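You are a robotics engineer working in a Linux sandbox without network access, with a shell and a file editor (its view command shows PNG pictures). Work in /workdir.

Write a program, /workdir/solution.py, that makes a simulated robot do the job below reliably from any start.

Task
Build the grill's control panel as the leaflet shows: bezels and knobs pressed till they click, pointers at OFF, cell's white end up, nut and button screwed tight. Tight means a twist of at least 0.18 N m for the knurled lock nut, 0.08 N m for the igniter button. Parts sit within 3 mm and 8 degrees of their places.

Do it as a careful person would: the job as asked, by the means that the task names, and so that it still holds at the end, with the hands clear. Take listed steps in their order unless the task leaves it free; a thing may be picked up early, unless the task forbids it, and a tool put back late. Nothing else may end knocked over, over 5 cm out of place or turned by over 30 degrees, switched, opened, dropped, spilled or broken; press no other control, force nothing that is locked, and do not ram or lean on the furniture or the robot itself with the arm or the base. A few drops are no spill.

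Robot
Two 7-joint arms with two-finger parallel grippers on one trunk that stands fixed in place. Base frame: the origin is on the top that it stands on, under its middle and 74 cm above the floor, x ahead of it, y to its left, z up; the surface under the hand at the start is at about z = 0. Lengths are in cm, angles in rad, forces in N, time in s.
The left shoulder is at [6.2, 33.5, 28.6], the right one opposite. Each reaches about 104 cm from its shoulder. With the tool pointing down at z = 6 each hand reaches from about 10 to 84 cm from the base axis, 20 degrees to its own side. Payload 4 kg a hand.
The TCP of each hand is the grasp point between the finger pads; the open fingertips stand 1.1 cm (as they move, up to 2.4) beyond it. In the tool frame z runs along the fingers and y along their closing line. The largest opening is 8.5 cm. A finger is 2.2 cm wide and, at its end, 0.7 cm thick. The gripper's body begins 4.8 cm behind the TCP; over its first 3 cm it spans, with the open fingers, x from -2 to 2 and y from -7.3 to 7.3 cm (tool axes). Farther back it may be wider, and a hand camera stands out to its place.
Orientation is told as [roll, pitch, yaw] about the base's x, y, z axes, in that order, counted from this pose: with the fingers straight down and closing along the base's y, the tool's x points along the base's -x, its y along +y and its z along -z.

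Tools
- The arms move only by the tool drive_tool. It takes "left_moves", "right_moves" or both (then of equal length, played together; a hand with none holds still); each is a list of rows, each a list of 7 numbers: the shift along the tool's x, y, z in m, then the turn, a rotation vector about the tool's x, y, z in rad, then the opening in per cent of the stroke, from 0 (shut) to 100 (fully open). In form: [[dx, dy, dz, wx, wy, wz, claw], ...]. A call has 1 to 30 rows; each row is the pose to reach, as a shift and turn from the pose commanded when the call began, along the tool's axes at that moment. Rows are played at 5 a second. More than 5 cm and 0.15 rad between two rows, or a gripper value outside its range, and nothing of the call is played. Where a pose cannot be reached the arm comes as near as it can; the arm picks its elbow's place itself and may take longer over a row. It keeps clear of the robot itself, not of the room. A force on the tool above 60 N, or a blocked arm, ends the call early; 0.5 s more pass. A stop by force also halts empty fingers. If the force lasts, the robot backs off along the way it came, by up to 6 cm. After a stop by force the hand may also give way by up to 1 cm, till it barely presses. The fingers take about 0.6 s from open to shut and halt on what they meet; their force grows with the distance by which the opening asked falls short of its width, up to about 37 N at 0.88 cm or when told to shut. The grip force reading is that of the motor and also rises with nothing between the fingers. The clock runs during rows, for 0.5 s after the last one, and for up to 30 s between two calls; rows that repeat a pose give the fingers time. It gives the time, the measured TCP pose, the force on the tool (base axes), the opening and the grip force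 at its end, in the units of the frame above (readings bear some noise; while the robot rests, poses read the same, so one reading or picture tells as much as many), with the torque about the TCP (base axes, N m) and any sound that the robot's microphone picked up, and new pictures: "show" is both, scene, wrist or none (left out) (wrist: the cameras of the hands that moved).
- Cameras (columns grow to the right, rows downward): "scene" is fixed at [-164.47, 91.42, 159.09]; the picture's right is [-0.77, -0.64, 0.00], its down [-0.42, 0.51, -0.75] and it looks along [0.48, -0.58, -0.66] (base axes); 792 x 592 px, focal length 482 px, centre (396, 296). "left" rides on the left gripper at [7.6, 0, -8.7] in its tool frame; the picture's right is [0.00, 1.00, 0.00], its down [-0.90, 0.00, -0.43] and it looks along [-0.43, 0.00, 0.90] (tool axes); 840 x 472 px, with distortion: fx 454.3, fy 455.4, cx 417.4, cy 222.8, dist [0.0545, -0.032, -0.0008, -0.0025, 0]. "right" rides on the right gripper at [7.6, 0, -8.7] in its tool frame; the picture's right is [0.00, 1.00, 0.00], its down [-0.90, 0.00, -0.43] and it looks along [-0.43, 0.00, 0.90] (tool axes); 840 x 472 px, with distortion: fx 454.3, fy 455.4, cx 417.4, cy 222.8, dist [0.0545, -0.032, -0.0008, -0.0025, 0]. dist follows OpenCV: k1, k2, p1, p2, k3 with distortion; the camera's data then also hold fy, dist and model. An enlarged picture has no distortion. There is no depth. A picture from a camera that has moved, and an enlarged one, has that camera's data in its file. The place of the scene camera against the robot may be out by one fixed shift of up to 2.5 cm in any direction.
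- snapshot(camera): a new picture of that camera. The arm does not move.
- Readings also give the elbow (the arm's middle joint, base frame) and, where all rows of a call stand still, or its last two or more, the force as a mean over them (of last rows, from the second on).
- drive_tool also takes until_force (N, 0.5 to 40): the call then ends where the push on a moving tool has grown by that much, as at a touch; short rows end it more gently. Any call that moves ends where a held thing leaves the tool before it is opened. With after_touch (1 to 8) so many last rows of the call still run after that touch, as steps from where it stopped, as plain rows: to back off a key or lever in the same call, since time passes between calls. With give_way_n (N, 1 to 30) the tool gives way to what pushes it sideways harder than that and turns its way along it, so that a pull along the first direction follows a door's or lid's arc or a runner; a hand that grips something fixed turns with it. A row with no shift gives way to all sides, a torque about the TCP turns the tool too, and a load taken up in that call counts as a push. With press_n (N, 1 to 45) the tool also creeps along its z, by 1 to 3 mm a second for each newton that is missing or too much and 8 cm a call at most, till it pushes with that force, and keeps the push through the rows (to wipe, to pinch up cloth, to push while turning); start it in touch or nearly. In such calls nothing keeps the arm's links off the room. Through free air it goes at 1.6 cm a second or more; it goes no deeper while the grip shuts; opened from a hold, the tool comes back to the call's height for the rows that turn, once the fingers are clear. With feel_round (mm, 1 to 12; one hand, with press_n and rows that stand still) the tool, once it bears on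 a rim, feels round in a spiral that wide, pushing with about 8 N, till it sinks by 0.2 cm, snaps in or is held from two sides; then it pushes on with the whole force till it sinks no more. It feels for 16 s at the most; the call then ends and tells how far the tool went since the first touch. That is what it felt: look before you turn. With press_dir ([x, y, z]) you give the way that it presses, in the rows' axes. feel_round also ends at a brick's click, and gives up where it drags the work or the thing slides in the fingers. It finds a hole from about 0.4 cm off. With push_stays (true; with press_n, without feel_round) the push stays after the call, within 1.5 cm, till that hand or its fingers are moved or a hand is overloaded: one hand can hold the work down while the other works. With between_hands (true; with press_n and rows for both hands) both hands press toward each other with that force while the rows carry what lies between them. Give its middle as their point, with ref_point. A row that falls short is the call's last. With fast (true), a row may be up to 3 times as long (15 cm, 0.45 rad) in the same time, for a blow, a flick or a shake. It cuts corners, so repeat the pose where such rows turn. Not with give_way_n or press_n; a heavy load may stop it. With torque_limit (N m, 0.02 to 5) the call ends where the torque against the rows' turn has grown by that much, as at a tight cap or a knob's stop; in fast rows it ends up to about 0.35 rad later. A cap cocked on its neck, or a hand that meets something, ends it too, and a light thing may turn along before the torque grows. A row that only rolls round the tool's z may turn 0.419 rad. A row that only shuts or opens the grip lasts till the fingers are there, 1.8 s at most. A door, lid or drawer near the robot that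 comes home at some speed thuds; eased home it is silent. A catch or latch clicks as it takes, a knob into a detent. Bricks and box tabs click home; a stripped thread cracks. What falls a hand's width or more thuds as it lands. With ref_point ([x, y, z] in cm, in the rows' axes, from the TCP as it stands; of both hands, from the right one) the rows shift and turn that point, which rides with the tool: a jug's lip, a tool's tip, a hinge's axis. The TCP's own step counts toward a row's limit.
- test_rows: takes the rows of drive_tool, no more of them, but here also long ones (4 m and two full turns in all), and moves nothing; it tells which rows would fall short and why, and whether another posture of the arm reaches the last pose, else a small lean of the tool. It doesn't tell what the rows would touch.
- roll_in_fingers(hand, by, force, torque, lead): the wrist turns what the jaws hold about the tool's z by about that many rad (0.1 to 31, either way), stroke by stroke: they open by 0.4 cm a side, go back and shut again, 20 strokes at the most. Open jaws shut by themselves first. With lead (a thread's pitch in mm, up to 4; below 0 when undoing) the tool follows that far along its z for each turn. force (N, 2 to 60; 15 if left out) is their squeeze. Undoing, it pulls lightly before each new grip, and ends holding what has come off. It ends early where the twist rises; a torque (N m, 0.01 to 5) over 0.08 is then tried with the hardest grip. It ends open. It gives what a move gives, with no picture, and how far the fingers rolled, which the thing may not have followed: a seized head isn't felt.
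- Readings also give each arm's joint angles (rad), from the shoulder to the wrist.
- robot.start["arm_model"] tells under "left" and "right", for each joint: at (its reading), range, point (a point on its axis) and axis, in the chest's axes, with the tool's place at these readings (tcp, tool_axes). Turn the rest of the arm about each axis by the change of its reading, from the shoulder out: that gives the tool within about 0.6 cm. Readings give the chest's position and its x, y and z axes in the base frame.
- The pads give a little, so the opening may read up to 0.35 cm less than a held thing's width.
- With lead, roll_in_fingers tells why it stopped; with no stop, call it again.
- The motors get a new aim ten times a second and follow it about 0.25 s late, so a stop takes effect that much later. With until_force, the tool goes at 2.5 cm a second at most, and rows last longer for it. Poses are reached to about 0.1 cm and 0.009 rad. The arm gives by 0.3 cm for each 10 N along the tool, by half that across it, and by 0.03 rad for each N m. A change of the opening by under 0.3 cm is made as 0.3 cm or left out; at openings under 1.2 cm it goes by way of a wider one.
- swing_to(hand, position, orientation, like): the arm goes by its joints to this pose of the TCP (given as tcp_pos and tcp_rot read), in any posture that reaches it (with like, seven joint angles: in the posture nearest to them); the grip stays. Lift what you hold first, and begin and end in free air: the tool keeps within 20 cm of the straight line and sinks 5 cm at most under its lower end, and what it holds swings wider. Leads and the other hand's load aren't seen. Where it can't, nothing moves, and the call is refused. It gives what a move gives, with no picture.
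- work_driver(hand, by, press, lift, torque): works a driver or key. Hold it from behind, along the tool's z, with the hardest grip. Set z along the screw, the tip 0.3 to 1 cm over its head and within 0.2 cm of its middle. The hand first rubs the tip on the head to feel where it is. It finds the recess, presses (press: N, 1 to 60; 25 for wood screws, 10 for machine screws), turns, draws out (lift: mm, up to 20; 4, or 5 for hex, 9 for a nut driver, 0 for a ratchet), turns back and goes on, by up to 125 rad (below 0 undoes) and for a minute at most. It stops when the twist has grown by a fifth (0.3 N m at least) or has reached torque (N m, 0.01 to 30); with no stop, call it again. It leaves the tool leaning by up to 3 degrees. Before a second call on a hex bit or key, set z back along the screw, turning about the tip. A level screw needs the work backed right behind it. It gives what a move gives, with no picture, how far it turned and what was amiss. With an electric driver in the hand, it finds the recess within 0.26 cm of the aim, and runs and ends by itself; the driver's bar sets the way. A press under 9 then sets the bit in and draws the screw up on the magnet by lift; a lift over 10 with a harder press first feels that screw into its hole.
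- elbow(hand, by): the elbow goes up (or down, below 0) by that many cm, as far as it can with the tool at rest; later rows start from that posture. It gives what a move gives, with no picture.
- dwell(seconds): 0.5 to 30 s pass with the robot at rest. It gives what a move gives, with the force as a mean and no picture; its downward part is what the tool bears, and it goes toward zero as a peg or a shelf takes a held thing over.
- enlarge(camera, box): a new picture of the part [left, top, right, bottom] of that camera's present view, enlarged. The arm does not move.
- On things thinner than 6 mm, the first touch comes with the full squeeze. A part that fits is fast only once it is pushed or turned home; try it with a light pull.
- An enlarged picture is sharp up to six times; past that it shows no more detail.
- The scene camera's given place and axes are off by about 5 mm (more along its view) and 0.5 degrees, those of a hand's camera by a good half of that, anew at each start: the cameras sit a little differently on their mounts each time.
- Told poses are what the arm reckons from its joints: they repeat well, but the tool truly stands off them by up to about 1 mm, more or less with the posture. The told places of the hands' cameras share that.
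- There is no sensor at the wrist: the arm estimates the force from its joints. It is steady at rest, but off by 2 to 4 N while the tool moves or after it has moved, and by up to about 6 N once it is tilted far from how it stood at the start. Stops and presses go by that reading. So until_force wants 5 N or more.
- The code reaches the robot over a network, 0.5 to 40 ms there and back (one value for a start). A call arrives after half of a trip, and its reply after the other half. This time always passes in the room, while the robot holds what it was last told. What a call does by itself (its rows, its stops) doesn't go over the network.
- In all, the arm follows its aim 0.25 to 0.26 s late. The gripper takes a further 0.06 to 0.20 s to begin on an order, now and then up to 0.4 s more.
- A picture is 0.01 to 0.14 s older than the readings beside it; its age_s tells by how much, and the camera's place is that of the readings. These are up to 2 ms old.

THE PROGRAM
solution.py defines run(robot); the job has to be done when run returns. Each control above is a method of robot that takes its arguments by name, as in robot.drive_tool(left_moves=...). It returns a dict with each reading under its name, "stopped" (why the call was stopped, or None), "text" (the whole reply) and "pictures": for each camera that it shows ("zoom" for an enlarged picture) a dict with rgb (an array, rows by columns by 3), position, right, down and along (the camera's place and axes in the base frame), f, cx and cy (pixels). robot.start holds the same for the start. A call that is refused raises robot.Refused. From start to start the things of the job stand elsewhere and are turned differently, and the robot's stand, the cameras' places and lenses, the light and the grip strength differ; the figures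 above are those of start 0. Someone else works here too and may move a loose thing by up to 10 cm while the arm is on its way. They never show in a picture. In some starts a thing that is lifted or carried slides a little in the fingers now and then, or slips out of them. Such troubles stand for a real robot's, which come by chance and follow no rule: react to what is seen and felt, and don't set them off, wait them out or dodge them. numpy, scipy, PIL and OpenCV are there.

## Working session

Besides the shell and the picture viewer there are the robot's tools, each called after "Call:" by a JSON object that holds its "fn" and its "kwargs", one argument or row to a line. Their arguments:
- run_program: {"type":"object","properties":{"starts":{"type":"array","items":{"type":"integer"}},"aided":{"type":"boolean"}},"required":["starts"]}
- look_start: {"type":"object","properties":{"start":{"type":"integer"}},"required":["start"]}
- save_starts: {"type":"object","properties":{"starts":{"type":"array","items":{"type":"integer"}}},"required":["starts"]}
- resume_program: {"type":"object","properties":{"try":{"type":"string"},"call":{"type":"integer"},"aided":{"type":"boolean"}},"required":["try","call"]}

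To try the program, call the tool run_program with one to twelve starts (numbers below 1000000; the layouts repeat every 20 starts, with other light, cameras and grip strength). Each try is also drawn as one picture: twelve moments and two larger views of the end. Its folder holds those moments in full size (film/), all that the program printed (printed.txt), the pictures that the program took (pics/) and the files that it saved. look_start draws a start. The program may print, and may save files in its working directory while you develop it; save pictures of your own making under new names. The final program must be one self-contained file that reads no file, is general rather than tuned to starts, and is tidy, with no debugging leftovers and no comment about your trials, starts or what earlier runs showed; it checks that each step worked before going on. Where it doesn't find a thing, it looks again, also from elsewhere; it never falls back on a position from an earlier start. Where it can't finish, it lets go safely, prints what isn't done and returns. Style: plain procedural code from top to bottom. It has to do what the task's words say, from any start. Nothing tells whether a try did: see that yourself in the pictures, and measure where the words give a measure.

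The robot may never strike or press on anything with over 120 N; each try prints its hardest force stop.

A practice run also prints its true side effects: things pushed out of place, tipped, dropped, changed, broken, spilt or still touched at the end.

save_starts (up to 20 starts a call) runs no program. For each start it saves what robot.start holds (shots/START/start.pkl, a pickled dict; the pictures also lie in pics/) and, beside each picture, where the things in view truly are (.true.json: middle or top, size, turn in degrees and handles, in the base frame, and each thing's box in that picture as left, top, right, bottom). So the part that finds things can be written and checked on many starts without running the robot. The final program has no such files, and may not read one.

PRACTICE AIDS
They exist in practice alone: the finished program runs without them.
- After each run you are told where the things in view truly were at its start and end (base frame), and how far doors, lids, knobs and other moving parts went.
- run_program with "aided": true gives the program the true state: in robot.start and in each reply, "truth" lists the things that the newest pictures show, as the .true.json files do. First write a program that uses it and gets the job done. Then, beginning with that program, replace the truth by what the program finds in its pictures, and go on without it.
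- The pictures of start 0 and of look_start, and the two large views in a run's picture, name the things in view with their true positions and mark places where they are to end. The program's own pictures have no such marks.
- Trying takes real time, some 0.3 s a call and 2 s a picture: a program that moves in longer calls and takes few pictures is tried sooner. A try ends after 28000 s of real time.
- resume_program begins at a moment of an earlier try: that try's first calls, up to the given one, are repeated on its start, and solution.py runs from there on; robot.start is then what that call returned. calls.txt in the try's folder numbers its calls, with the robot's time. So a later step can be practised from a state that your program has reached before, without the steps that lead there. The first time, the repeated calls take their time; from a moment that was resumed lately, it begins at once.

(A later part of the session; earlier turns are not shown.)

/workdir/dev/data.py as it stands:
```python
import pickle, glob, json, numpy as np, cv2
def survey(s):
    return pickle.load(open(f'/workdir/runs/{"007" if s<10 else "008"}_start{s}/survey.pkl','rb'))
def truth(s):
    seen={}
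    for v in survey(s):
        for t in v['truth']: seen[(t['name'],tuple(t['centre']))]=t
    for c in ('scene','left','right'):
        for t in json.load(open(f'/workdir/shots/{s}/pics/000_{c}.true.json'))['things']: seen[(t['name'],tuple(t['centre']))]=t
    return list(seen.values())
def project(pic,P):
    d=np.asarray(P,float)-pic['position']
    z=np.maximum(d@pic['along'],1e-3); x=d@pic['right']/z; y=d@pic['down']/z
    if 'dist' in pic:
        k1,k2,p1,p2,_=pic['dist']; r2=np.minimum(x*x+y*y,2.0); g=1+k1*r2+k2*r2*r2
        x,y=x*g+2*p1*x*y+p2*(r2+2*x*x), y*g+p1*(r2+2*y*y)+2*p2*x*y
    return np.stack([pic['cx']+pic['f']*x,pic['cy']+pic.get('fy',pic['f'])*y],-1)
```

```bash
cd /workdir; cat src/e_room.py src/f_survey.py
```

```text
# ---------------------------------------------------------------- room for the hands

def posts_of(thing):
    bulk = np.array(BULK[thing['kind']], float)
    return np.column_stack([spread(bulk, thing['place']), bulk[:, 3]])


def obstacles(without=None):
    return np.vstack([world['posts']] + [posts_of(thing) for thing in world['things'] if thing is not without])


def hand_balls(opening):
    """The hand, its camera and the wrist as balls (x, y, z, radius) in the tool's frame."""
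    y, tip = opening / 2, fingertip(opening)
    finger = [(x, y + 0.35, tip - back, 0.5) for x in (-0.7, 0.7) for back in (0.5, 1.7, 2.9)]
    finger += [(0, y + 1.0, tip - 4.6, 1.4), (0, y + 1.9, tip - 5.4, 1.5), (0, 5.0, -8.0, 1.9)]
    body = [(0, 0, -9, 4.0), (4.5, 0, -12, 3.0), (8.2, 0, -10, 3.2)] + [(0, 0, z, 4.7) for z in (-14, -19, -25, -WRIST)]
    return np.array(finger + [(x, -y, z, radius) for x, y, z, radius in finger] + body)


def gaps(balls, pose, posts):
    """How far each ball of a hand at this pose is from the nearest post that reaches up to it."""
    centres = balls[:, :3] @ tool_axes(pose).T + pose[:3]
    posts = posts[(np.abs(posts[:, :2] - centres[-1, :2] / 2 - pose[:2] / 2).max(1) < 27)
                  & (posts[:, 2] > (centres[:, 2] - balls[:, 3]).min() - 0.05)]
    if not len(posts):
        return np.full(len(balls), 20.0)
    aside = cdist(centres[:, :2], posts[:, :2]) - posts[:, 3]
    above = np.maximum(centres[:, 2:] - posts[:, 2], 0)
    return np.where(above > 0, np.hypot(np.maximum(aside, 0), above), aside).min(1) - balls[:, 3]


def awkwardness(hand, poses, opening, posts):
    """A cost for working at these poses: for nearness to things and to the ends of the arm's reach."""
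    balls, cost = hand_balls(opening), 0.0
    for pose in poses:
        length = np.linalg.norm(wrist(hand, pose))
        twist = abs(wrap(pose[3] - azimuth(hand, pose)))
        heights = balls[-7:, :3] @ tool_axes(pose)[2] + pose[2] - balls[-7:, 3]
        if not 24.6 < length < 72 or twist < 0.25 or heights.min() < 1.0:
            return math.inf
        room = gaps(balls, pose, posts)
        if room.min() < -0.4:
            return math.inf
        cost += 3 * (ramp(room / np.minimum(1 + balls[:, 3], 3.5), 1, -0.3) ** 2).sum()
        cost += 1.5 * ramp(twist, 1.0, 0.25) + ramp(length, 27, 24.6) + 1.5 * ramp(length, 60, 72)
    return cost / len(poses)


def route(hand, start, goal, opening, load=None):
    """Poses from start to goal, crossing as low as the hand and its load pass clear of everything."""
    start, goal = np.array(start), wound(hand, goal)
    balls, posts = hand_balls(opening), obstacles(load and load['thing'])
    if load:
        radius = min(BULK[load['thing']['kind']][0][3], 3.0)
        balls = np.vstack([[*load['at'] - [0, 0, radius], radius], balls])
    balls[:, 2] += 1.5
    least = min(gaps(balls, start, posts).min(), gaps(balls, goal, posts).min(), 1.8) - 0.3
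    for z in np.arange(max(start[2], goal[2]), 35, 2.0) if max(start[2], goal[2]) < 35 else [max(start[2], goal[2])]:
        poses = arc(hand, start, goal, z)
        if all(gaps(balls, pose, posts).min() > least for pose in in_steps(poses[0], poses[1:], 3.0)):
            break
    return poses + [goal]


def in_reach(robot, hand, poses, opening):
    try:
        text = robot.test_rows(**rows_to(hand, poses, opening))['text']
    except robot.Refused as why:
        log('test refused', why)  # dev
        return False
    if 'every row is in reach' not in text: log('   test', hand, np.array(poses[-1]), text[:150])  # dev
    return 'every row is in reach' in text


def ready(robot, hand):
    """Brings the hand high over the bench's middle, in the arm's plainest posture."""
    move(robot, hand, [raised(here(hand), max(0.0, 32 - here(hand)[2]))], world['opening'][hand])
    swing(robot, hand, wound(hand, [43, 16 * SIDE[hand], 32, math.pi, 0]))


def park(robot, hand):
    move(robot, hand, [raised(here(hand), max(0.0, 32 - here(hand)[2]))], world['opening'][hand])
    spot = [14, 62 * SIDE[hand], HIGH, -SIDE[hand] * TAU / 4, 0]
    if not swing(robot, hand, wound(hand, spot)):
        ready(robot, hand)
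        swing(robot, hand, wound(hand, spot))
    world['working'] = None


def use(robot, hand):
    """Makes this hand the working one, with the other out of its way."""
    if world['working'] != hand:
        if world['working']:
            park(robot, world['working'])
        ready(robot, hand)
        world['working'] = hand


def straighten(robot, hand):
    """Lifts an elbow that has strayed to the side."""
    if abs(reading(hand, 'joint angles')[2]) > 0.4 and abs(here(hand)[4]) < 0.1:
        try:
            note(robot.elbow(hand=hand, by=12))
        except robot.Refused:
            pass


def travel(robot, hand, goal, opening, load=None):
    if not in_reach(robot, hand, route(hand, here(hand), goal, opening, load), opening):
        if load and load['thing']['kind'] == 'panel':
            return False
        ready(robot, hand)
    move(robot, hand, route(hand, here(hand), goal, opening, load), opening)
    straighten(robot, hand)
    return np.linalg.norm(here(hand)[:3] - goal[:3]) < 1.0 and abs(wrap(here(hand)[3] - goal[3])) < 0.1


# ---------------------------------------------------------------- looking the bench over

NEAR_STATIONS = [(20, 62, 0.15), (20, 52, 0.3), (20, 40, 0.445), (22, 24, 0.445), (24, 8, 0.445)]
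FAR_STATIONS = [(-5, 60, 0.15), (-1, 48, 0.3), (0, 36, 0.445), (0, 21, 0.445), (0, 6, 0.445)]


def stations(hand, far=None):
    """Poses from which a hand's camera looks down on its half of the bench: the near row, or one at x = far."""
    row = NEAR_STATIONS if far is None else [(far + x, y, pitch) for x, y, pitch in FAR_STATIONS]
    return [np.array([x, y * SIDE[hand], HIGH - (0 if far is None else 3), SIDE[hand] * TAU / 4, pitch]) for x, y, pitch in row]


def look_from(robot, hand, poses):
    views = []
    for pose in poses:
        pose = wound(hand, pose)
        if views or not swing(robot, hand, pose):
            move(robot, hand, [raised(here(hand), max(0.0, pose[2] - here(hand)[2])), pose], FULL_OPENING)
        views.append(look(robot, hand))
    return views


def find_jig(views):
    found = search(views, 'jig', (28, 0, 0), 40, 6)
    log('jig', [(round(f[0], 2), np.round(f[1], 2).tolist()) for f in found[:2]])  # dev
    return found[0][1] if found and found[0][0] > 0.7 else None


def calibrate(robot, hand, jig, views):
    """Finds how the camera sits on its mount, and where the jig is for this arm, from the manifold's holes."""
    holes = np.array([(x, y, 3.2) for x, y in ROW])
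    spots = spread(np.array([(ROW_X, y, 0) for y in (-12, -8.5, 0, 8.5, 12)]), jig)
    x, y, _ = min(spots, key=lambda spot: abs(np.linalg.norm(spot[:2] - shoulder(hand)[:2]) - 44))
    views = list(views)
    for k, twist in enumerate(np.linspace(0.8, TAU - 0.8, 6)):
        pose = np.array([x, y, (19, 13)[k % 2], azimuth(hand, [x, y, 0, 0, 0]) + twist, 0])
        way = arc(hand, here(hand), pose, 32) + [pose] if k == 0 else [pose]
        if in_reach(robot, hand, way, FULL_OPENING) and move(robot, hand, way, FULL_OPENING):
            views.append(look(robot, hand))
            straighten(robot, hand)
    for half in (1.2, 0.3):
        sightings = []
        for view in views:
            for k, hole in enumerate(spread(holes, jig)):
                place = measure(view, 'hole', hole * [1, 1, 0], half, least=0.6)
                if place is not None:
                    sightings.append((view, k, project(view, place[:3] + [0, 0, 3.2])))
        if len(sightings) < 8:
            raise Unfinished('the ' + hand + ' camera could not be checked against the jig')

        def misses(guess):
            points = spread(holes, [*guess[6:8], 0, guess[8]])
            return np.concatenate([(project(view, points[k], guess[:6]) - pixel) / view['f']
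                                   * min(25, np.linalg.norm(points[k] - view['position'])) for view, k, pixel in sightings]
                                  + [0.03 * guess[:3], 2 * guess[3:6]])

        guess = np.array([*world['mount'][hand], *jig[[0, 1, 3]]])
        for loss in ('soft_l1', 'cauchy'):
            guess = least_squares(misses, guess, loss=loss, f_scale=0.05).x
        world['mount'][hand], jig = guess[:6], np.array([*guess[6:8], 0, wrap(guess[8])])
    log('calibrated', hand, len(sightings), 'median miss', np.median(np.abs(misses(guess))), guess[:3], guess[3:6] * 1000, jig)  # dev
    return jig


def bare_bench(view):
    """The pixels that show plain bench."""
    light = cv2.morphologyEx(hues(view['rgb'])[..., 2], cv2.MORPH_CLOSE, np.ones((5, 5)))
    rough = cv2.morphologyEx(cv2.GaussianBlur(light, (0, 0), 1.0), cv2.MORPH_GRADIENT, np.ones((5, 5)))
    patches, _ = ndimage.label((cv2.medianBlur(colours(view)['wood'], 5) > 200) & (rough < 0.2))
    large = (np.bincount(patches.ravel())[patches] > 4000) & (patches > 0)
    return cv2.erode(large.astype(np.uint8), np.ones((5, 5)))


def map_bench(views, jig):
    """Notes where the bench is bare, and whatever else stands on it or behind it, as posts."""
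    corner = np.array([-20, -90, 0])
    cells = np.moveaxis(np.indices((110, 180, 29)), 0, -1) + corner
    clear, hit, votes = np.zeros(cells.shape[:3], bool), np.zeros(cells.shape[:3], bool), np.zeros(cells.shape[:3], int)
    for view in views:
        pixels = project(view, cells)
        clear |= (sample(bare_bench(view), pixels) > 0) & shown(view, pixels)
        others = sorted(views, key=lambda other: np.linalg.norm(other['position'] - view['position']))[1:7]
        index = np.round(stereo_points(view, others) - corner).astype(int)
        seen = np.zeros_like(hit)
        seen[tuple(index[((index >= 0) & (index < hit.shape)).all(1)].T)] = True
        hit |= seen
        votes += ndimage.binary_dilation(seen)
    low = cells[..., 2] < 7
    solid = hit & (votes >= 2) & (low | ~clear)
    solid &= ndimage.binary_dilation((solid & low).any(2))[..., None]
    tops, bare, xy = (solid * cells[..., 2]).max(2).astype(float), clear[..., 0], cells[:, :, 0, :2]
    known = np.vstack([posts_of(thing) for thing in world['things']])
    apart = (cdist(xy.reshape(-1, 2), known[:, :2]) - known[:, 3]).min(1).reshape(tops.shape)
    tops[(apart < 2.5) & (tops < 11) | (apart < 1.0)] = 0
    # Stereo misses the tops of the leaflets, which lean back from where they begin to hide the bench.
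    hidden = ndimage.binary_opening(~bare & (apart > 1.0) & (xy[..., 0] > jig[0] + 22), np.ones((7, 7)))
    tops = np.maximum(tops, np.minimum(1.45 * np.cumsum(hidden, 0), 27) * hidden)
    wall = xy[bare.sum(1) > 10][:, 0, 0].max() + 1
    tops[xy[..., 0] >= wall] = 0
    fixed = [(wall + 1, y, 200, 1.0) for y in range(-110, 110)] + [(0, 0, 70, 3.0), (0, 0, 8, 4.8)]
    fixed += [(*shoulder(hand)[:2], 36, 4.8) for hand in SIDE]
    world['posts'] = np.vstack([np.column_stack([xy[tops > 0], tops[tops > 0], np.zeros((tops > 0).sum())]), fixed])
    world['bare'] = xy[ndimage.binary_erosion(ndimage.binary_closing(bare, np.ones((8, 8))), np.ones((9, 9)))].astype(float)
    log('wall', wall, 'posts', len(world['posts']))  # dev
    pickle.dump((tops, bare), open('map.pkl', 'wb'))  # dev


def loose(kind):
    return [thing for thing in world['things'] if thing['kind'] == kind and not thing['built']]


def missing(kind):
    return len(PARTS[kind]['seats']) - sum(thing['kind'] == kind for thing in world['things'])


def list_things(views, kinds, middle, half):
    """Adds the parts not yet known that the views show, the clearest first."""
    found = [(score + (kind == 'panel'), kind, place) for kind in kinds if missing(kind)
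             for score, place in search(views, kind, middle, half, 14) if score > (0.8 if kind == 'panel' else 0.4)]
    for score, kind, place in sorted(found, key=lambda item: -item[0]):
        taken = np.vstack([posts_of(thing) for thing in world['things']])
        free = (np.linalg.norm(taken[:, :2] - place[:2], axis=1) > taken[:, 3] + 0.3).all()
        false = any(kind == other and np.linalg.norm(place[:2] - spot) < 2 for other, spot in world['false'])
        if missing(kind) and not false and (free or kind == 'panel'):
            world['things'].append(dict(kind=kind, place=place, built=False, failures=0))
            log('found', kind, score, place, versus_truth(kind, place))  # dev


def survey(robot):
    """Finds the jig, the parts and all that is in the way, and calibrates both hand cameras."""
    views = {}
    for hand in SIDE:
        x, y, _, yaw, _ = here(hand)
        move(robot, hand, [[min(x, 40), y, 38, yaw, 0], [32, 0.4 * y + 24 * SIDE[hand], HIGH, yaw, 0]], FULL_OPENING)
        swing(robot, hand, wound(hand, [32, 45 * SIDE[hand], HIGH, SIDE[hand] * TAU / 4, 0]))
    for shift in (0, 9):
        for hand in SIDE:
            views[hand] = views.get(hand, []) + look_from(robot, hand, [pose + [shift, 0, 0, 0, 0] for pose in stations(hand)])
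            world['wood'][hand] = wood_hue(views[hand])
            park(robot, hand)
        jig = find_jig(views['left'] + views['right'])
        if jig is not None:
            break
    else:
        raise Unfinished('the jig was not found')
    world['far'] = min(jig[0] + 27, 54)
    for hand in SIDE:
        views[hand] += look_from(robot, hand, stations(hand, world['far']))
        ready(robot, hand)
        world['jig'][hand] = calibrate(robot, hand, jig, views[hand])
        park(robot, hand)
    views = views['left'] + views['right']
    world['things'].append(dict(kind='jig', place=world['jig']['left'], built=True))
    list_things(views, PARTS, (32, jig[1], 0), 62)
    map_bench(views, jig)


def look_again(robot, kind, near=None):
    """Looks for a missing part: round where it was last known, then over the whole bench from new places."""
    for shift in ((0, 0, 0, 0, 0), (5, 6, -3, 0, 0), (-5, -6, -3, 0, 0)):
        for hand in sorted(SIDE, key=lambda hand: -SIDE[hand] * (1 if near is None else near[1])):
            poses = [pose + shift for pose in stations(hand) + stations(hand, world['far'] - max(shift[0], 0))[::-1]]
            if near is not None and not any(shift):
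                poses = [pose for pose in poses if np.linalg.norm(pose[:2] - near[:2] - [0, 6 * SIDE[hand]]) < 27]
            if poses:
                use(robot, hand)
                move(robot, hand, [raised(here(hand), max(0.0, 32 - here(hand)[2]))], FULL_OPENING)
                list_things(look_from(robot, hand, poses), [kind], (32, world['jig'][hand][1], 0), 62)
                ready(robot, hand)
            if not missing(kind):
                return
```

```bash
cd /workdir; cat dev/mech.py dev/motion.py dev/data2.py dev/show.py dev/lg.sh; ls runs | tail -30; cat runs/014_start0/log.txt 2>/dev/null | cut -c1-260 | head -60
```

```text
def tip(w):
    return 1.1 + math.sqrt(5.71 ** 2 - (w / 2 - 0.49) ** 2) - 4.3
def pct(w):
    return float(np.clip(w / 8.5 * 100, 0, 100))
def state(hand, tag=''):
    r = S['last']
    extra = [l for l in r['text'].split('\n') if not any(k in l for k in ('tcp_', 'wrist_', 'opening', 'grip_force', 'joint', 'elbow', 'chest', 'clock'))]
    log(tag, hand, r[hand + '_tcp_pos'], r[hand + '_tcp_rot'], 'F', r[hand + '_wrist_force'], 'T', r[hand + '_wrist_torque'], 'w', r[hand + '_opening'], r[hand + '_grip_force'], extra)
def settle(robot, hand, w, claw):
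    w = np.array(list(w) + [0.0] * (6 - len(w)))
    for k in range(3):
        e = here(hand) - w
        if np.abs(e[:3]).max() < 0.03 and np.abs(e[3:]).max() < 0.0025:
            break
        play(robot, hand, [(w[:3], rot(*w[3:]))] * 2, claw)
    log('settle', k, np.round(here(hand) - w, 3))
def push(robot, hand, dz, claw, n=1, **kw):
    r = keep(robot.drive_tool(**{hand + '_moves': [[0, 0, dz / 100 * k / n, 0, 0, 0, claw] for k in range(1, n + 1)]}, **kw))
    state(hand, 'push %.2f %s' % (dz, kw))
    return r
def over(robot, hand, x, y, z, yaw, claw):
    h = here(hand)
    y1 = wind(hand, [x, y, z], yaw)
    travel(robot, hand, [[h[0], h[1], max(h[2], 24), h[3]], [x, y, 24, y1], [x, y, z, y1]], claw)
    return y1
def things(robot, name, hand='left'):
    r = robot.snapshot(camera='scene')
    r2 = robot.snapshot(camera=hand)
    seen = {tuple(t['centre']): t for t in r['truth'] + r2['truth'] if t['name'] == name}
    log(name, [(t['centre'], t['yaw'], t['tilt']) for t in seen.values()])
    return list(seen.values())
def pick(robot, hand, x, y, tipz, yaw, width, gap=1.6):
    z = tipz + tip(width)
    y1 = over(robot, hand, x, y, z + 11, yaw, pct(width + gap))
    robot.enlarge(camera=hand, box=[277, 110, 557, 268])
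    travel(robot, hand, [[x, y, z + 1, y1]], pct(width + gap), step=2.5)
    settle(robot, hand, [x, y, z, y1], pct(width + gap))
    push(robot, hand, 0, 0)
    travel(robot, hand, [[x, y, z + 11, y1]], 0, step=2.5, show='wrist')
    state(hand, 'lifted')
    return z
JIG = np.array([30.045, 13.9])
def begin(robot):
    for hand in ('left', 'right'):
        s = SIDE[hand]
        h = here(hand)
        travel(robot, hand, [[min(h[0], 40), h[1], 38, h[3]], [32, h[1] + 0.6 * (40 * s - h[1]), 40, h[3]]])
        swing(robot, hand, [32, 45 * s, 40, s * math.pi / 2])
import math, json, pickle
import numpy as np
import cv2
from scipy.spatial.transform import Rotation as Rot

TOOL_DOWN = np.diag([-1.0, 1.0, -1.0])
S = {}
TAU = 2 * math.pi
SIDE = {'left': 1, 'right': -1}

LOG = open('log.txt', 'w')
def log(*a):
    print(*a, file=LOG, flush=True)

def rot(yaw=0.0, pitch=0.0, roll=0.0):
    return Rot.from_euler('xyz', [roll, pitch, yaw]).as_matrix() @ TOOL_DOWN

def wrap(a):
    return (a + math.pi) % TAU - math.pi

def pose(hand):
    r = S['last']
    roll, pitch, yaw = r[hand + '_tcp_rot']
    return np.array(r[hand + '_tcp_pos'], float), rot(yaw, pitch, roll)

def keep(r):
    S['last'] = r
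    return r

def shoulder(hand):
    return np.array([6.0, 33.0 * SIDE[hand], 28.6])

def azimuth(hand, p, R):
    w = p - 31.0 * R[:, 2] - shoulder(hand)
    return math.atan2(w[1], w[0])

def unwound(hand):
    """the tool's present yaw, counted so that yaw - azimuth lies in the wrist's range"""
    p, R = pose(hand)
    yaw = S['last'][hand + '_tcp_rot'][2]
    guess = azimuth(hand, p, R) + math.pi - SIDE[hand] * S['last'][hand + '_joint angles'][6]
    return guess + wrap(yaw - guess)

def wind(hand, p, yaw, pitch=0.0):
    az = azimuth(hand, np.asarray(p, float), rot(yaw, pitch))
    return az + (yaw - az) % TAU

def play(robot, hand, poses, claw, **kw):
    r = None
    while poses:
        p0, R0 = pose(hand)
        rows = [list(R0.T @ (p - p0) / 100) + list(Rot.from_matrix(R0.T @ R).as_rotvec()) + [claw] for p, R in poses[:22]]
        poses = poses[22:]
        r = keep(robot.drive_tool(**{hand + '_moves': rows}, **kw))
        if r['stopped']:
            print('STOP', r['stopped'])
            break
    return r

def line(a, b, step=4.0, turn=0.125):
    a, b = np.asarray(a, float), np.asarray(b, float)
    n = int(max(1, math.ceil(np.linalg.norm(b[:3] - a[:3]) / step), math.ceil(np.linalg.norm(b[3:] - a[3:]) / turn)))
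    return [a + (b - a) * k / n for k in range(1, n + 1)]

def here(hand):
    r = S['last']
    return np.array(list(r[hand + '_tcp_pos']) + [unwound(hand), r[hand + '_tcp_rot'][1], r[hand + '_tcp_rot'][0]])

def travel(robot, hand, ways, claw=100, step=4.0, **kw):
    a, pts = here(hand), []
    for w in ways:
        w = np.array(list(w) + [0.0] * (6 - len(w)))
        pts += line(a, w, step)
        a = w
    r = play(robot, hand, [(q[:3], rot(*q[3:])) for q in pts], claw, **kw)
    e = here(hand) - a
    log(hand, np.round(a, 2), 'err', np.round(e, 2), r[hand + '_joint angles'], 't', r['clock'])
    return r

def natural(hand, w):
    p, R = np.array(w[:3], float), rot(*w[3:])
    d = p - 31.0 * R[:, 2] - shoulder(hand)
    az, far = azimuth(hand, p, R), np.linalg.norm(d)
    bend = math.acos(np.clip((far ** 2 - 42.1 ** 2 - 31.4 ** 2) / (2 * 42.1 * 31.4), -1, 1))
    lean = math.acos(d[2] / far) - math.atan2(31.4 * math.sin(bend), 42.1 + 31.4 * math.cos(bend))
    return [-SIDE[hand] * az, lean, 0.0, bend, 0.0, math.pi - lean - bend, SIDE[hand] * (math.pi - (w[3] - az) % TAU)]

def swing(robot, hand, w):
    w = list(w) + [0.0] * (6 - len(w))
    r = keep(robot.swing_to(hand=hand, position=[float(v) for v in w[:3]], orientation=[float(w[5]), float(w[4]), float(wrap(w[3]))], like=[float(v) for v in natural(hand, w)]))
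    log('swing', hand, np.round(w, 2), np.round(here(hand), 2), r[hand + '_joint angles'], r['stopped'], r['clock'])
    return r
import pickle, glob, json, numpy as np, cv2, sys, os
sys.path.insert(0,'/workdir/dev')
import data
STARTS=[14,17,21,22,25,27,29,30,32,36]
def views(s):
    V=pickle.load(open(glob.glob(f'/workdir/runs/01[56]_start{s}/views.pkl')[0],'rb'))
    for v in V:
        v['pic']['rgb']=cv2.imdecode(v['pic']['rgb'],1)
        for k in ('position','right','down','along'): v['pic'][k]=np.array(v['pic'][k],float)
    return V
_T={}
def truth(s):
    if s%20 in _T: return _T[s%20]
    f=f'/tmp/truth{s%20}.json'
    if not os.path.exists(f):
        seen=data.truth(s%20)
        for g in glob.glob('/workdir/runs/01[56]_start*/views.pkl'):
            if int(g.split('start')[1].split('/')[0])%20==s%20:
                for v in pickle.load(open(g,'rb')): seen+=v['truth']
        out=[]
        for t in seen:
            if not any(t['name']==u['name'] and np.hypot(*(np.array(t['centre'])-u['centre'])[:2])<1 for u in out): out.append(t)
        json.dump(out,open(f,'w'))
    _T[s%20]=json.load(open(f)); return _T[s%20]
NAMES={'gas valve':'valve','igniter module':'module','igniter cell':'cell','knurled lock nut':'nut','igniter button':'button','knob bezel':'bezel','control knob':'knob','control panel':'panel'}
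def pose_of(t):
    k=NAMES.get(t['name']); x,y,z=t['centre']; a=np.radians(t['yaw'])
    if k in('valve','knob','panel'): a+=np.pi/2
    if k=='module': a+=np.pi/2
    if k=='valve': x-=1.2*np.cos(a); y-=1.2*np.sin(a)
    return k,x,y,a
def parts(s): return [pose_of(t) for t in truth(s) if t['name'] in NAMES]
def load(*names):
    ns={}; os.chdir('/tmp')
    for n in names: exec(compile(open(f'/workdir/src/{n}.py').read(),n,'exec'),ns)
    return ns
import sys; sys.path.insert(0,'/workdir/dev')
from vision import *
def overlay(pic, edges, name, scale=1, crop=None, pad=25):
    im=pic['rgb'][...,::-1].copy(); uv=project(pic,edges[:,:3])
    im=cv2.resize(im,None,fx=scale,fy=scale,interpolation=cv2.INTER_CUBIC)
    for u,v in (uv+0.5)*scale-0.5:
        if abs(u)<1e4 and abs(v)<1e4: cv2.circle(im,(int(u*16),int(v*16)),14,(0,255,0),-1,cv2.LINE_AA,4)
    if crop:
        a=np.maximum((uv.min(0)-pad)*scale,0).astype(int); b=((uv.max(0)+pad)*scale).astype(int); im=im[a[1]:b[1],a[0]:b[0]]
    if name: cv2.imwrite(name,im)
    return im
def tile(ims,name,cols=4,size=300):
    out=[]
    for im in ims:
        s=size/max(im.shape[:2]); im=cv2.resize(im,None,fx=s,fy=s,interpolation=cv2.INTER_AREA)
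        c=np.zeros((size,size,3),np.uint8); c[:im.shape[0],:im.shape[1]]=im[:size,:size]; out.append(c)
    while len(out)%cols: out.append(np.zeros((size,size,3),np.uint8))
    cv2.imwrite(name,np.vstack([np.hstack(out[i:i+cols]) for i in range(0,len(out),cols)]))
def box(x,y,z,a,b,n=8,inset=0.1):
    c=[(x-a,y-b),(x+a,y-b),(x+a,y+b),(x-a,y+b)]
    out=[]
    for i in range(4):
        p,q=np.array(c[i]+(z,)),np.array(c[(i+1)%4]+(z,)); out.append(stroke(p+(q-p)*inset,q-(q-p)*inset,n))
    return np.vstack(out)
#!/bin/bash
d=${1:-$(ls -d /workdir/runs/* | tail -1)}
grep -v "^left \[\|^right \[\|^swing" $d/log.txt | sed -E "s/'(left|right)_mean force: [^']*',? ?//g" | cut -c1-${2:-420}
tail -1 $d/calls.txt
007_start6
007_start7
007_start8
007_start9
008_start10
008_start11
008_start12
008_start13
008_start14
008_start15
008_start16
008_start17
008_start18
008_start19
009_start0
010_start0
011_start0
012_start0
013_start0
014_start0
015_start14
015_start17
016_start21
016_start22
016_start25
016_start27
016_start29
016_start30
016_start32
016_start36
{} {'slides': [False, False, False, False, False, False, False], 'tcp': [48.97, 39.23, 0.71], 'tool_axes': [[-1.0, -0.0005, -0.0001], [-0.0005, 1.0, 0.0011], [0.0001, 0.0011, -1.0]]}
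left [32.   39.68 40.    6.28  0.    0.  ] err [-0.05  0.02 -0.02  0.   -0.    0.  ] [0.665, -0.192, 0.737, 1.686, 0.129, 1.595, -3.075] t 2.0
swing left [32.   45.   40.    1.57  0.    0.  ] [32.02 45.   40.    1.57 -0.    0.  ] [-0.325, -0.068, 0.098, 1.627, 0.01, 1.583, 1.991] None 17.2
right [ 32.   -25.39  40.     6.28   0.     0.  ] err [0.07 0.07 0.01 0.   0.   0.  ] [0.36, -0.103, 0.066, 1.656, 0.007, 1.588, 2.848] t 20.1
swing right [ 32.   -45.    40.    -1.57   0.     0.  ] [ 32.02 -44.94  39.99   4.71   0.    -0.  ] [-0.295, -0.07, 0.127, 1.627, 0.009, 1.585, 1.99] None 23.2
swing left [14.   62.   40.    4.44  0.    0.  ] [14.04 61.96 39.96  4.44  0.    0.  ] [-1.131, -0.038, 0.166, 1.6, 0.005, 1.58, -0.005] None 29.7
swing right [30.    0.   30.    4.14  0.    0.  ] [ 2.998e+01 -2.000e-02  2.996e+01  4.140e+00 -0.000e+00  0.000e+00] [0.894, 0.257, -0.061, 1.583, 0.017, 1.306, 0.044] None 36.7
{'stopped': None, 'text': 'every row is in reach', 'every row is in reach': '', 'pictures': {}}
30 10 3.14 0.25 every row is in reach
30 10 4.14 0.07 every row is in reach
30 10 4.71 0.06 every row is in reach
14 0 3.14 0.08 every row is in reach
14 0 4.14 0.06 every row is in reach
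14 0 4.71 0.07 every row is in reach
11 0 3.14 0.08 every row is in reach
11 0 4.14 0.06 every row is in reach
11 0 4.71 0.07 every row is in reach
9 0 3.14 0.07 every row is in reach
9 0 4.14 0.24 right hand would fall short: row 3 (row 3: the arm would meet the robot's body; short by 2.1 cm and 0.0 rad; no clear posture reaches the last pose from here; it does with the tool turned by [0.279, 0.436, 0.0] rad about the base axes)
9 0 4.71 0.25 right hand would fall short: row 3 (row 3: the arm would meet the robot's body; short by 3.4 cm and 0.0 rad; no clear posture reaches the last pose from here; it does with the tool turned by [0.0, 0.524, 0.0] rad about the base axes)
12 8 3.14 0.07 every row is in reach
12 8 4.14 0.07 every row is in reach
12 8 4.71 0.07 every row is in reach
8 8 3.14 0.07 every row is in reach
8 8 4.14 0.07 every row is in reach
8 8 4.71 0.07 every row is in reach
4 8 3.14 0.3 right hand would fall short: row 3 (row 3: the arm would meet the robot's body; short by 2.1 cm and 0.0 rad; no clear posture reaches the last pose from here; it does with the tool turned by [-0.524, 0.0, 0.0] rad about the base axes)
4 8 4.14 0.07 every row is in reach
4 8 4.71 0.07 every row is in reach
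7 15 3.14 0.07 every row is in reach
7 15 4.14 0.06 every row is in reach
7 15 4.71 0.07 every row is in reach
7 20 3.14 0.08 every row is in reach
7 20 4.14 0.27 right hand would fall short: row 2, 3 (row 2: the arm would meet the other arm; short by 3.2 cm and 0.0 rad; no clear posture reaches the last pose from here; it does with the tool turned by [0.14, 0.227, 0.0] rad about the base axes)
7 20 4.71 0.24 right hand would fall short: row 2, 3 (row 2: the arm would meet the other arm; short by 7.2 cm and 0.0 rad; no clear posture reaches the last pose from here; it does with the tool turned by [0.192, 0.192, 0.0] rad about the base axes)
7 24 3.14 0.27 right hand would fall short: row 2, 3 (row 2: the arm would meet the other arm; short by 7.6 cm and 0.0 rad; no clear posture reaches the last pose from here)
7 24 4.14 0.29 right hand would fall short: row 2, 3 (row 2: the arm would meet the other arm; short by 10.8 cm and 0.0 rad; no clear posture reaches the last pose from here; it does with the tool turned by [0.279, 0.436, 0.0] rad about the base axes)
7 24 4.71 0.27 right hand would fall short: row 2, 3 (row 2: the arm would meet the other arm; short by 8.2 cm and 0.0 rad; no clear posture reaches the last pose from here; it does with the tool turned by [0.524, 0.0, 0.0] rad about the base axes)
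14 27 3.14 0.3 right hand would fall short: row 2, 3 (row 2: the arm would meet the other arm; short by 3.5 cm and 0.0 rad; no clear posture reaches the last pose from here; it does with the tool turned by [0.262, 0.0, 0.0] rad about the base axes)
14 27 4.14 0.27 right hand would fall short: row 2, 3 (row 2: the arm would meet the other arm; short by 6.2 cm and 0.0 rad; no clear posture reaches the last pose from here)
14 27 4.71 0.29 right hand would fall short: row 2, 3 (row 2: the arm would meet the other arm; short by 4.7 cm and 0.0 rad; no clear posture reaches the last pose from here; it does with the tool turned by [0.192, 0.192, 0.0] rad about the base axes)
18 33 3.14 0.07 every row is in reach
18 33 4.14 0.25 every row is in reach
18 33 4.71 0.3 right hand would fall short: row 2, 3 (row 2: the arm would meet the other arm; short by 2.9 cm and 0.0 rad; no clear posture reaches the last pose from here; it does with the tool turned by [0.367, 0.367, 0.0] rad about the base axes)
15 40 3.14 0.49 right hand would fall short: row 1, 2, 3 (row 1: joint 4 at its end (1 is at the shoulder); short by 7.1 cm and 0.157 rad; no clear posture reaches the last pose from here; it does with the tool turned by [0.367, 0.367, 0.0] rad about the base 
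15 40 4.14 0.46 right hand would fall short: row 1, 2, 3 (row 1: joint 4 at its end (1 is at the shoulder); short by 7.1 cm and 0.0 rad; no clear posture reaches the last pose from here; it does with the tool turned by [0.279, 0.436, 0.0] rad about the base ax
15 40 4.71 0.42 right hand would fall short: row 1, 2, 3 (row 1: joint 4 at its end (1 is at the shoulder); short by 7.1 cm and 0.105 rad; no clear posture reaches the last pose from here)
```

View /workdir/start0/pics/000_scene.png

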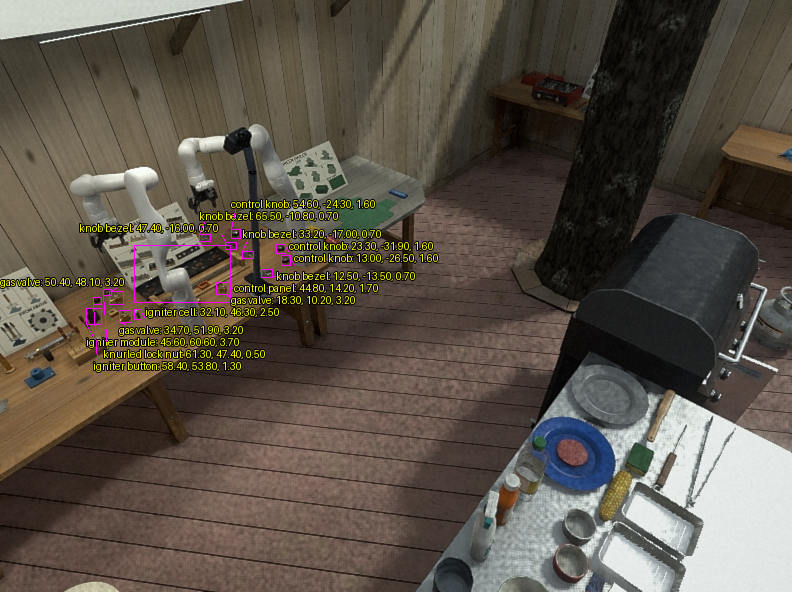

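```bash
cd /workdir; ls runs/013_start0; dev/lg.sh runs/013_start0 330 | head -48; sed -n 176,215p runs/013_start0/calls.txt | cut -c1-200
```

```text
calls.txt
film
film.png
log.txt
pics
printed.txt
solution.py
settle 2 [-0.01   0.02   0.004  0.002  0.004 -0.003]
push 0.00 {} left [32.1, 46.32, 6.31] [0.002, 0.005, -2.793] F [-0.7, -1.8, -0.6] T [0.35, 0.12, 0.02] w 1.41 37.0 []
lifted left [32.09, 46.25, 17.3] [-0.002, 0.0, -2.791] F [-0.7, -0.6, -1.1] T [0.21, 0.01, -0.03] w 1.41 36.9 []
settle 2 [ 0.01  -0.04  -0.006 -0.005  0.007 -0.001]
above; neck top at z 14.91 left [27.11, 13.93, 15.3] [-0.001, 0.007, 2.089] F [-0.3, -2.2, 0.4] T [0.13, 0.07, -0.11] w 1.41 36.9 []
push 4.00 {'until_force': 6} left [27.16, 13.97, 11.26] [-0.002, 0.007, 2.091] F [-2.5, -0.7, -0.3] T [0.33, -0.44, -0.07] w 1.41 37.1 []
igniter cell [([27.1, 13.9, 7.5], -151.0, 1)]
push 0.00 {} left [27.16, 13.97, 11.27] [-0.002, 0.007, 2.091] F [-2.6, -0.8, -0.1] T [0.33, -0.43, -0.07] w 2.37 0.0 []
push -3.00 {} left [27.18, 13.97, 14.26] [-0.002, 0.007, 2.091] F [-1.5, -2.2, -1.4] T [0.45, -0.11, -0.07] w 2.37 0.0 []
igniter cell [([27.1, 14.0, 6.5], -155.0, 0)]
push 0.00 {} left [27.19, 13.97, 14.25] [-0.002, 0.007, 2.091] F [-1.6, -2.2, -1.2] T [0.44, -0.12, -0.07] w 0.0 30.1 []
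push 4.00 {'until_force': 6} left [27.19, 13.88, 11.48] [-0.002, 0.007, 2.091] F [-0.8, -2.7, -0.4] T [0.41, -0.17, 0.03] w 0.0 26.9 ["stopped in row 13 (left hand): the force on the tool changed by as much as was asked; the commanded pose now lies on the row's line, as far along as the tool got"]
igniter cell [([27.1, 14.0, 6.5], -155.0, 0)]
push -11.00 {'show': 'wrist'} left [27.14, 13.94, 22.48] [-0.002, 0.011, 2.091] F [-1.4, -1.0, -1.0] T [0.1, -0.07, 0.0] w 4.0 0.1 []
igniter cell [([27.1, 14.0, 6.5], -155.0, 0)]
settle 2 [-0.01   0.     0.051  0.002 -0.004 -0.002]
push 0.00 {} left [58.39, 53.8, 2.87] [-0.002, -0.004, -0.522] F [0.6, -2.6, -0.1] T [0.4, 0.08, 0.18] w 2.85 36.5 []
lifted left [58.44, 53.75, 13.85] [0.002, 0.006, -0.522] F [1.0, -2.2, -0.5] T [0.36, 0.1, -0.08] w 2.85 37.1 []
settle 2 [ 0.01   0.04   0.001 -0.003  0.003  0.007]
above; neck top at z 11.43 left [27.11, 14.01, 12.63] [0.007, 0.003, 2.091] F [0.4, -1.0, -0.8] T [0.11, 0.16, 0.03] w 2.85 36.7 []
push 2.90 {'until_force': 6} left [27.16, 14.0, 11.11] [0.004, 0.003, 2.091] F [-0.8, -1.1, 1.4] T [0.21, -0.02, -0.15] w 2.85 36.9 ["stopped in row 10 (left hand): the force on the tool changed by as much as was asked; the commanded pose now lies on the row's line, as far along as the tool got"]
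igniter button [([27.1, 14.0, 9.5], -62.0, 0)]
press 6 left [27.16, 14.0, 11.11] [0.003, 0.004, 2.092] F [-0.5, 1.2, 7.0] T [0.24, -0.01, -0.14] w 2.85 37.3 []
roll left [27.21, 14.01, 10.89] [-0.007, -0.004, -0.176] F [-1.3, -0.4, -0.9] T [0.0, -0.19, -0.09] w 4.19 0.0 ['fingers rolled: 14.835', 'strokes: 6']
igniter button [([27.1, 14.0, 9.1], 168.0, 0)]
roll left [27.07, 14.02, 10.87] [0.01, 0.0, 3.112] F [-2.3, -1.5, 0.2] T [0.34, -0.17, 0.0] w 4.29 0.0 ['fingers rolled: 3.822', 'strokes: 4', 'stopped: the twist at the wrist rose to the torque asked for']
igniter button [([27.1, 14.0, 8.9], -61.0, 0)]
the twist at the wrist rose to the torque asked for
push -11.00 {'show': 'wrist'} left [27.09, 14.19, 21.9] [0.012, 0.001, 3.112] F [-3.3, -1.1, -1.3] T [0.16, -0.4, -0.06] w 4.96 0.1 []
settle 1 [ 0.02   0.02   0.016  0.002 -0.002 -0.002]
push 0.00 {} right [47.42, -15.98, 2.52] [-0.002, -0.002, 1.573] F [-1.2, 1.4, -2.4] T [-0.2, -0.14, 0.17] w 5.76 36.3 []
lifted right [47.41, -15.94, 13.52] [-0.002, -0.002, 1.571] F [-2.6, 2.2, -3.4] T [-0.33, -0.26, -0.03] w 5.76 36.8 []
settle 2 [-0.05   0.05   0.026  0.004  0.002 -0.002]
above; seat z 8.49 right [29.95, -4.47, 9.52] [-0.002, 0.002, -1.567] F [-0.3, 1.6, -1.2] T [-0.17, -0.08, -0.01] w 5.76 36.7 []
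push 1.60 {'until_force': 6} right [30.0, -4.57, 8.55] [-0.002, 0.002, -1.567] F [-1.8, 1.0, -1.0] T [-0.37, -0.3, 0.11] w 5.76 36.3 ["stopped in row 9 (right hand): the force on the tool changed by as much as was asked; the commanded pose now lies on the row's line, as far along as the tool got"]
knob bezel [([12.5, -13.5, 0.7], 109.0, 0), ([33.2, -17.0, 0.7], -22.0, 0), ([30.0, -4.4, 6.7], -6.0, 1), ([65.5, -10.8, 0.7], 107.0, 0)]
press 10 right [30.01, -4.55, 8.52] [0.004, -0.002, -1.567] F [-2.6, -2.2, 10.4] T [-0.42, -0.33, 0.11] w 5.76 37.0 []
press 20 right [30.03, -4.54, 8.51] [0.005, -0.002, -1.567] F [-4.0, -4.2, 20.7] T [-0.44, -0.25, 0.11] w 5.76 37.1 []
press 30 right [30.0, -4.61, 8.39] [0.004, 0.0, -1.565] F [-5.4, -6.4, 30.5] T [-0.37, -0.2, 0.14] w 5.76 37.2 ['heard: snap']
press 40 right [30.0, -4.6, 8.34] [0.004, 0.0, -1.564] F [-6.3, -8.1, 39.5] T [-0.35, -0.13, 0.16] w 5.76 36.1 []
push 0.00 {} right [29.92, -4.63, 8.33] [0.004, 0.0, -1.564] F [-1.3, 1.3, -3.0] T [-0.18, -0.12, 0.07] w 6.66 0.0 []
push -11.00 {'show': 'wrist'} right [29.91, -4.59, 17.69] [0.005, 0.002, -1.564] F [-0.4, 2.1, -3.5] T [-0.28, 0.03, 0.07] w 6.66 0.1 []
knob bezel [([12.5, -13.5, 0.7], 109.0, 0), ([33.2, -17.0, 0.7], -22.0, 0), ([30.0, -4.5, 6.6], -6.0, 0), ([65.5, -10.8, 0.7], 107.0, 0)]
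settle 2 [0.04  0.01  0.036 0.001 0.004 0.003]
push 0.00 {} right [33.24, -16.98, 2.53] [0.003, 0.004, 1.571] F [-2.5, 1.2, -2.6] T [-0.11, -0.26, 0.15] w 5.63 36.5 []
lifted right [33.14, -17.02, 13.59] [-0.002, -0.005, 1.571] F [-1.9, -0.2, -2.5] T [0.11, -0.19, -0.02] w 5.63 36.0 []
settle 2 [-0.06   0.01  -0.074 -0.    -0.002  0.   ]
above; seat z 8.49 right [29.94, 5.49, 9.42] [0.0, -0.002, -1.571] F [-3.4, 1.7, -3.6] T [-0.15, -0.46, 0.06] w 5.6 36.9 []
176 348.6 s drive_tool
177 352.1 s drive_tool
178 352.2 s enlarge
179 353.9 s drive_tool
180 354.8 s drive_tool
181 355.7 s drive_tool
182 356.6 s drive_tool
183 357.8 s drive_tool
184 359.3 s drive_tool
185 362.8 s drive_tool
186 362.9 s snapshot
187 364.1 s drive_tool
188 365.1 s drive_tool
189 366.0 s drive_tool
190 366.9 s drive_tool
191 370.5 s drive_tool
192 370.5 s snapshot
193 370.5 s snapshot
194 371.5 s drive_tool
195 372.4 s drive_tool
196 372.4 s snapshot
197 372.5 s snapshot
198 373.6 s drive_tool
199 376.8 s drive_tool
200 376.8 s snapshot
201 376.9 s snapshot
202 378.2 s drive_tool
203 378.2 s snapshot
204 378.3 s snapshot
205 383.2 s drive_tool
206 386.1 s drive_tool
207 386.2 s enlarge
208 387.7 s drive_tool
209 388.7 s drive_tool
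210 389.6 s drive_tool
211 390.5 s drive_tool
212 391.6 s drive_tool
213 393.2 s drive_tool
214 398.1 s drive_tool
215 401.0 s drive_tool
```

```bash
cd /workdir; grep -n "def \|press\|push(" runs/013_start0/solution.py | tail -50; dev/lg.sh runs/013_start0 260 | sed -n 49,200p | grep -n "press\|knob" | cut -c1-220 | tail -32
```

```text
12:def log(*a):
15:def rot(yaw=0.0, pitch=0.0, roll=0.0):
18:def wrap(a):
21:def pose(hand):
26:def keep(r):
30:def shoulder(hand):
33:def azimuth(hand, p, R):
37:def unwound(hand):
44:def wind(hand, p, yaw, pitch=0.0):
48:def play(robot, hand, poses, claw, **kw):
60:def line(a, b, step=4.0, turn=0.125):
65:def here(hand):
69:def travel(robot, hand, ways, claw=100, step=4.0, **kw):
80:def natural(hand, w):
88:def swing(robot, hand, w):
94:def tip(w):
96:def pct(w):
98:def state(hand, tag=''):
102:def settle(robot, hand, w, claw):
110:def push(robot, hand, dz, claw, n=1, **kw):
114:def over(robot, hand, x, y, z, yaw, claw):
119:def things(robot, name, hand='left'):
125:def pick(robot, hand, x, y, tipz, yaw, width, gap=1.6):
131:    push(robot, hand, 0, 0)
136:def begin(robot):
143:def press(robot, hand, f, claw, n=6, **kw):
144:    keep(robot.drive_tool(**{hand + '_moves': [[0, 0, 0, 0, 0, 0, claw]] * n}, press_n=f, **kw)); state(hand, 'press %d' % f)
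146:def run(robot):
157:    push(robot, hand, 4.0, 0, 15, until_force=6)
159:    push(robot, hand, 0, pct(2.4))
160:    push(robot, hand, -3, pct(2.4), 2)
162:    push(robot, hand, 0, 0)
163:    push(robot, hand, 4.0, 0, 15, until_force=6)
165:    push(robot, hand, -11, pct(4), 4, show='wrist')
173:    push(robot, hand, 2.9, 0, 15, until_force=6)
175:    press(robot, hand, 6, 0)
181:    push(robot, hand, -11, pct(5), 4, show='wrist')
193:        push(robot, hand, 1.6, 0, 10, until_force=6)
196:            press(robot, hand, f, 0)
197:        push(robot, hand, 0, pct(6.6))
198:        push(robot, hand, -11, pct(6.6), 4, show='wrist')
208:        push(robot, hand, 2.6, 0, 14, until_force=6)
211:            press(robot, hand, f, 0)
212:        push(robot, hand, 0, pct(5.6))
213:        push(robot, hand, -11, pct(5.6), 4, show='wrist')
2:knob bezel [([12.5, -13.5, 0.7], 109.0, 0), ([30.0, 5.5, 6.7], 158.0, 1), ([30.0, -4.5, 6.6], -6.0, 0), ([65.5, -10.8, 0.7], 107.0, 0)]
3:press 10 right [30.03, 5.45, 8.52] [0.005, 0.002, -1.571] F [-2.6, -2.4, 9.8] T [0.13, -0.4, -0.04] w 5.6 36.4 []
4:press 20 right [30.03, 5.42, 8.42] [0.008, 0.0, -1.573] F [-4.2, -7.9, 21.2] T [0.1, -0.39, -0.1] w 5.6 36.5 ['heard: snap']
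5:press 30 right [30.04, 5.43, 8.38] [0.003, -0.002, -1.573] F [-4.9, -10.3, 30.1] T [0.02, -0.19, -0.11] w 5.6 36.5 []
6:press 40 right [30.04, 5.43, 8.37] [0.005, 0.0, -1.573] F [-5.9, -11.0, 38.2] T [-0.04, 0.03, -0.12] w 5.6 36.8 []
9:knob bezel [([12.5, -13.5, 0.7], 109.0, 0), ([30.0, 5.5, 6.6], 159.0, 0), ([30.0, -4.5, 6.6], -6.0, 0), ([65.5, -10.8, 0.7], 107.0, 0)]
16:control knob [([13.0, -26.5, 1.6], -4.0, 0), ([23.3, -31.9, 1.6], -48.0, 0), ([37.1, -25.6, 1.6], 62.0, 0), ([30.0, -4.4, 8.6], -90.0, 0)]
17:press 10 right [30.06, -4.49, 10.41] [0.0, -0.002, -1.571] F [-2.5, -0.6, 7.7] T [-0.24, -0.06, 0.02] w 4.51 36.9 []
18:press 20 right [30.06, -4.5, 10.4] [0.002, -0.002, -1.571] F [-4.2, -3.0, 20.2] T [-0.29, -0.01, 0.01] w 4.51 36.9 []
19:press 30 right [30.02, -4.48, 9.98] [0.002, -0.002, -1.571] F [-5.9, -3.9, 28.0] T [-0.38, -0.1, 0.04] w 4.51 36.8 ['heard: snap']
20:press 40 right [30.0, -4.38, 9.38] [0.004, 0.0, -1.567] F [-6.4, -5.8, 40.7] T [-0.42, 0.02, -0.01] w 4.51 36.6 []
23:control knob [([13.0, -26.5, 1.6], -4.0, 0), ([23.3, -31.9, 1.6], -48.0, 0), ([37.1, -25.6, 1.6], 62.0, 0), ([30.0, -4.5, 8.4], -90.0, 0)]
30:control knob [([13.0, -26.5, 1.6], -4.0, 0), ([23.3, -31.9, 1.6], -48.0, 0), ([29.9, 5.5, 8.5], -89.0, 0), ([30.0, -4.5, 8.4], -90.0, 0)]
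31:press 10 right [29.97, 5.56, 10.32] [0.002, 0.002, -1.567] F [-3.2, -1.3, 9.4] T [-0.27, -0.2, 0.08] w 4.51 36.2 []
32:press 20 right [29.96, 5.56, 10.29] [0.005, 0.005, -1.567] F [-3.6, -3.3, 21.0] T [-0.3, -0.24, 0.06] w 4.51 36.2 []
33:press 30 right [29.95, 5.53, 9.98] [0.003, 0.005, -1.565] F [-4.6, -5.4, 29.9] T [-0.33, 0.05, 0.11] w 4.51 36.6 ['heard: snap']
34:press 40 right [29.98, 5.67, 9.41] [0.003, 0.005, -1.567] F [-4.7, -10.0, 40.8] T [-0.23, 0.21, 0.14] w 4.51 36.8 []
37:control knob [([13.0, -26.5, 1.6], -4.0, 0), ([23.3, -31.9, 1.6], -48.0, 0), ([30.0, 5.5, 8.4], -89.0, 0), ([30.0, -4.5, 8.4], -90.0, 0)]
```

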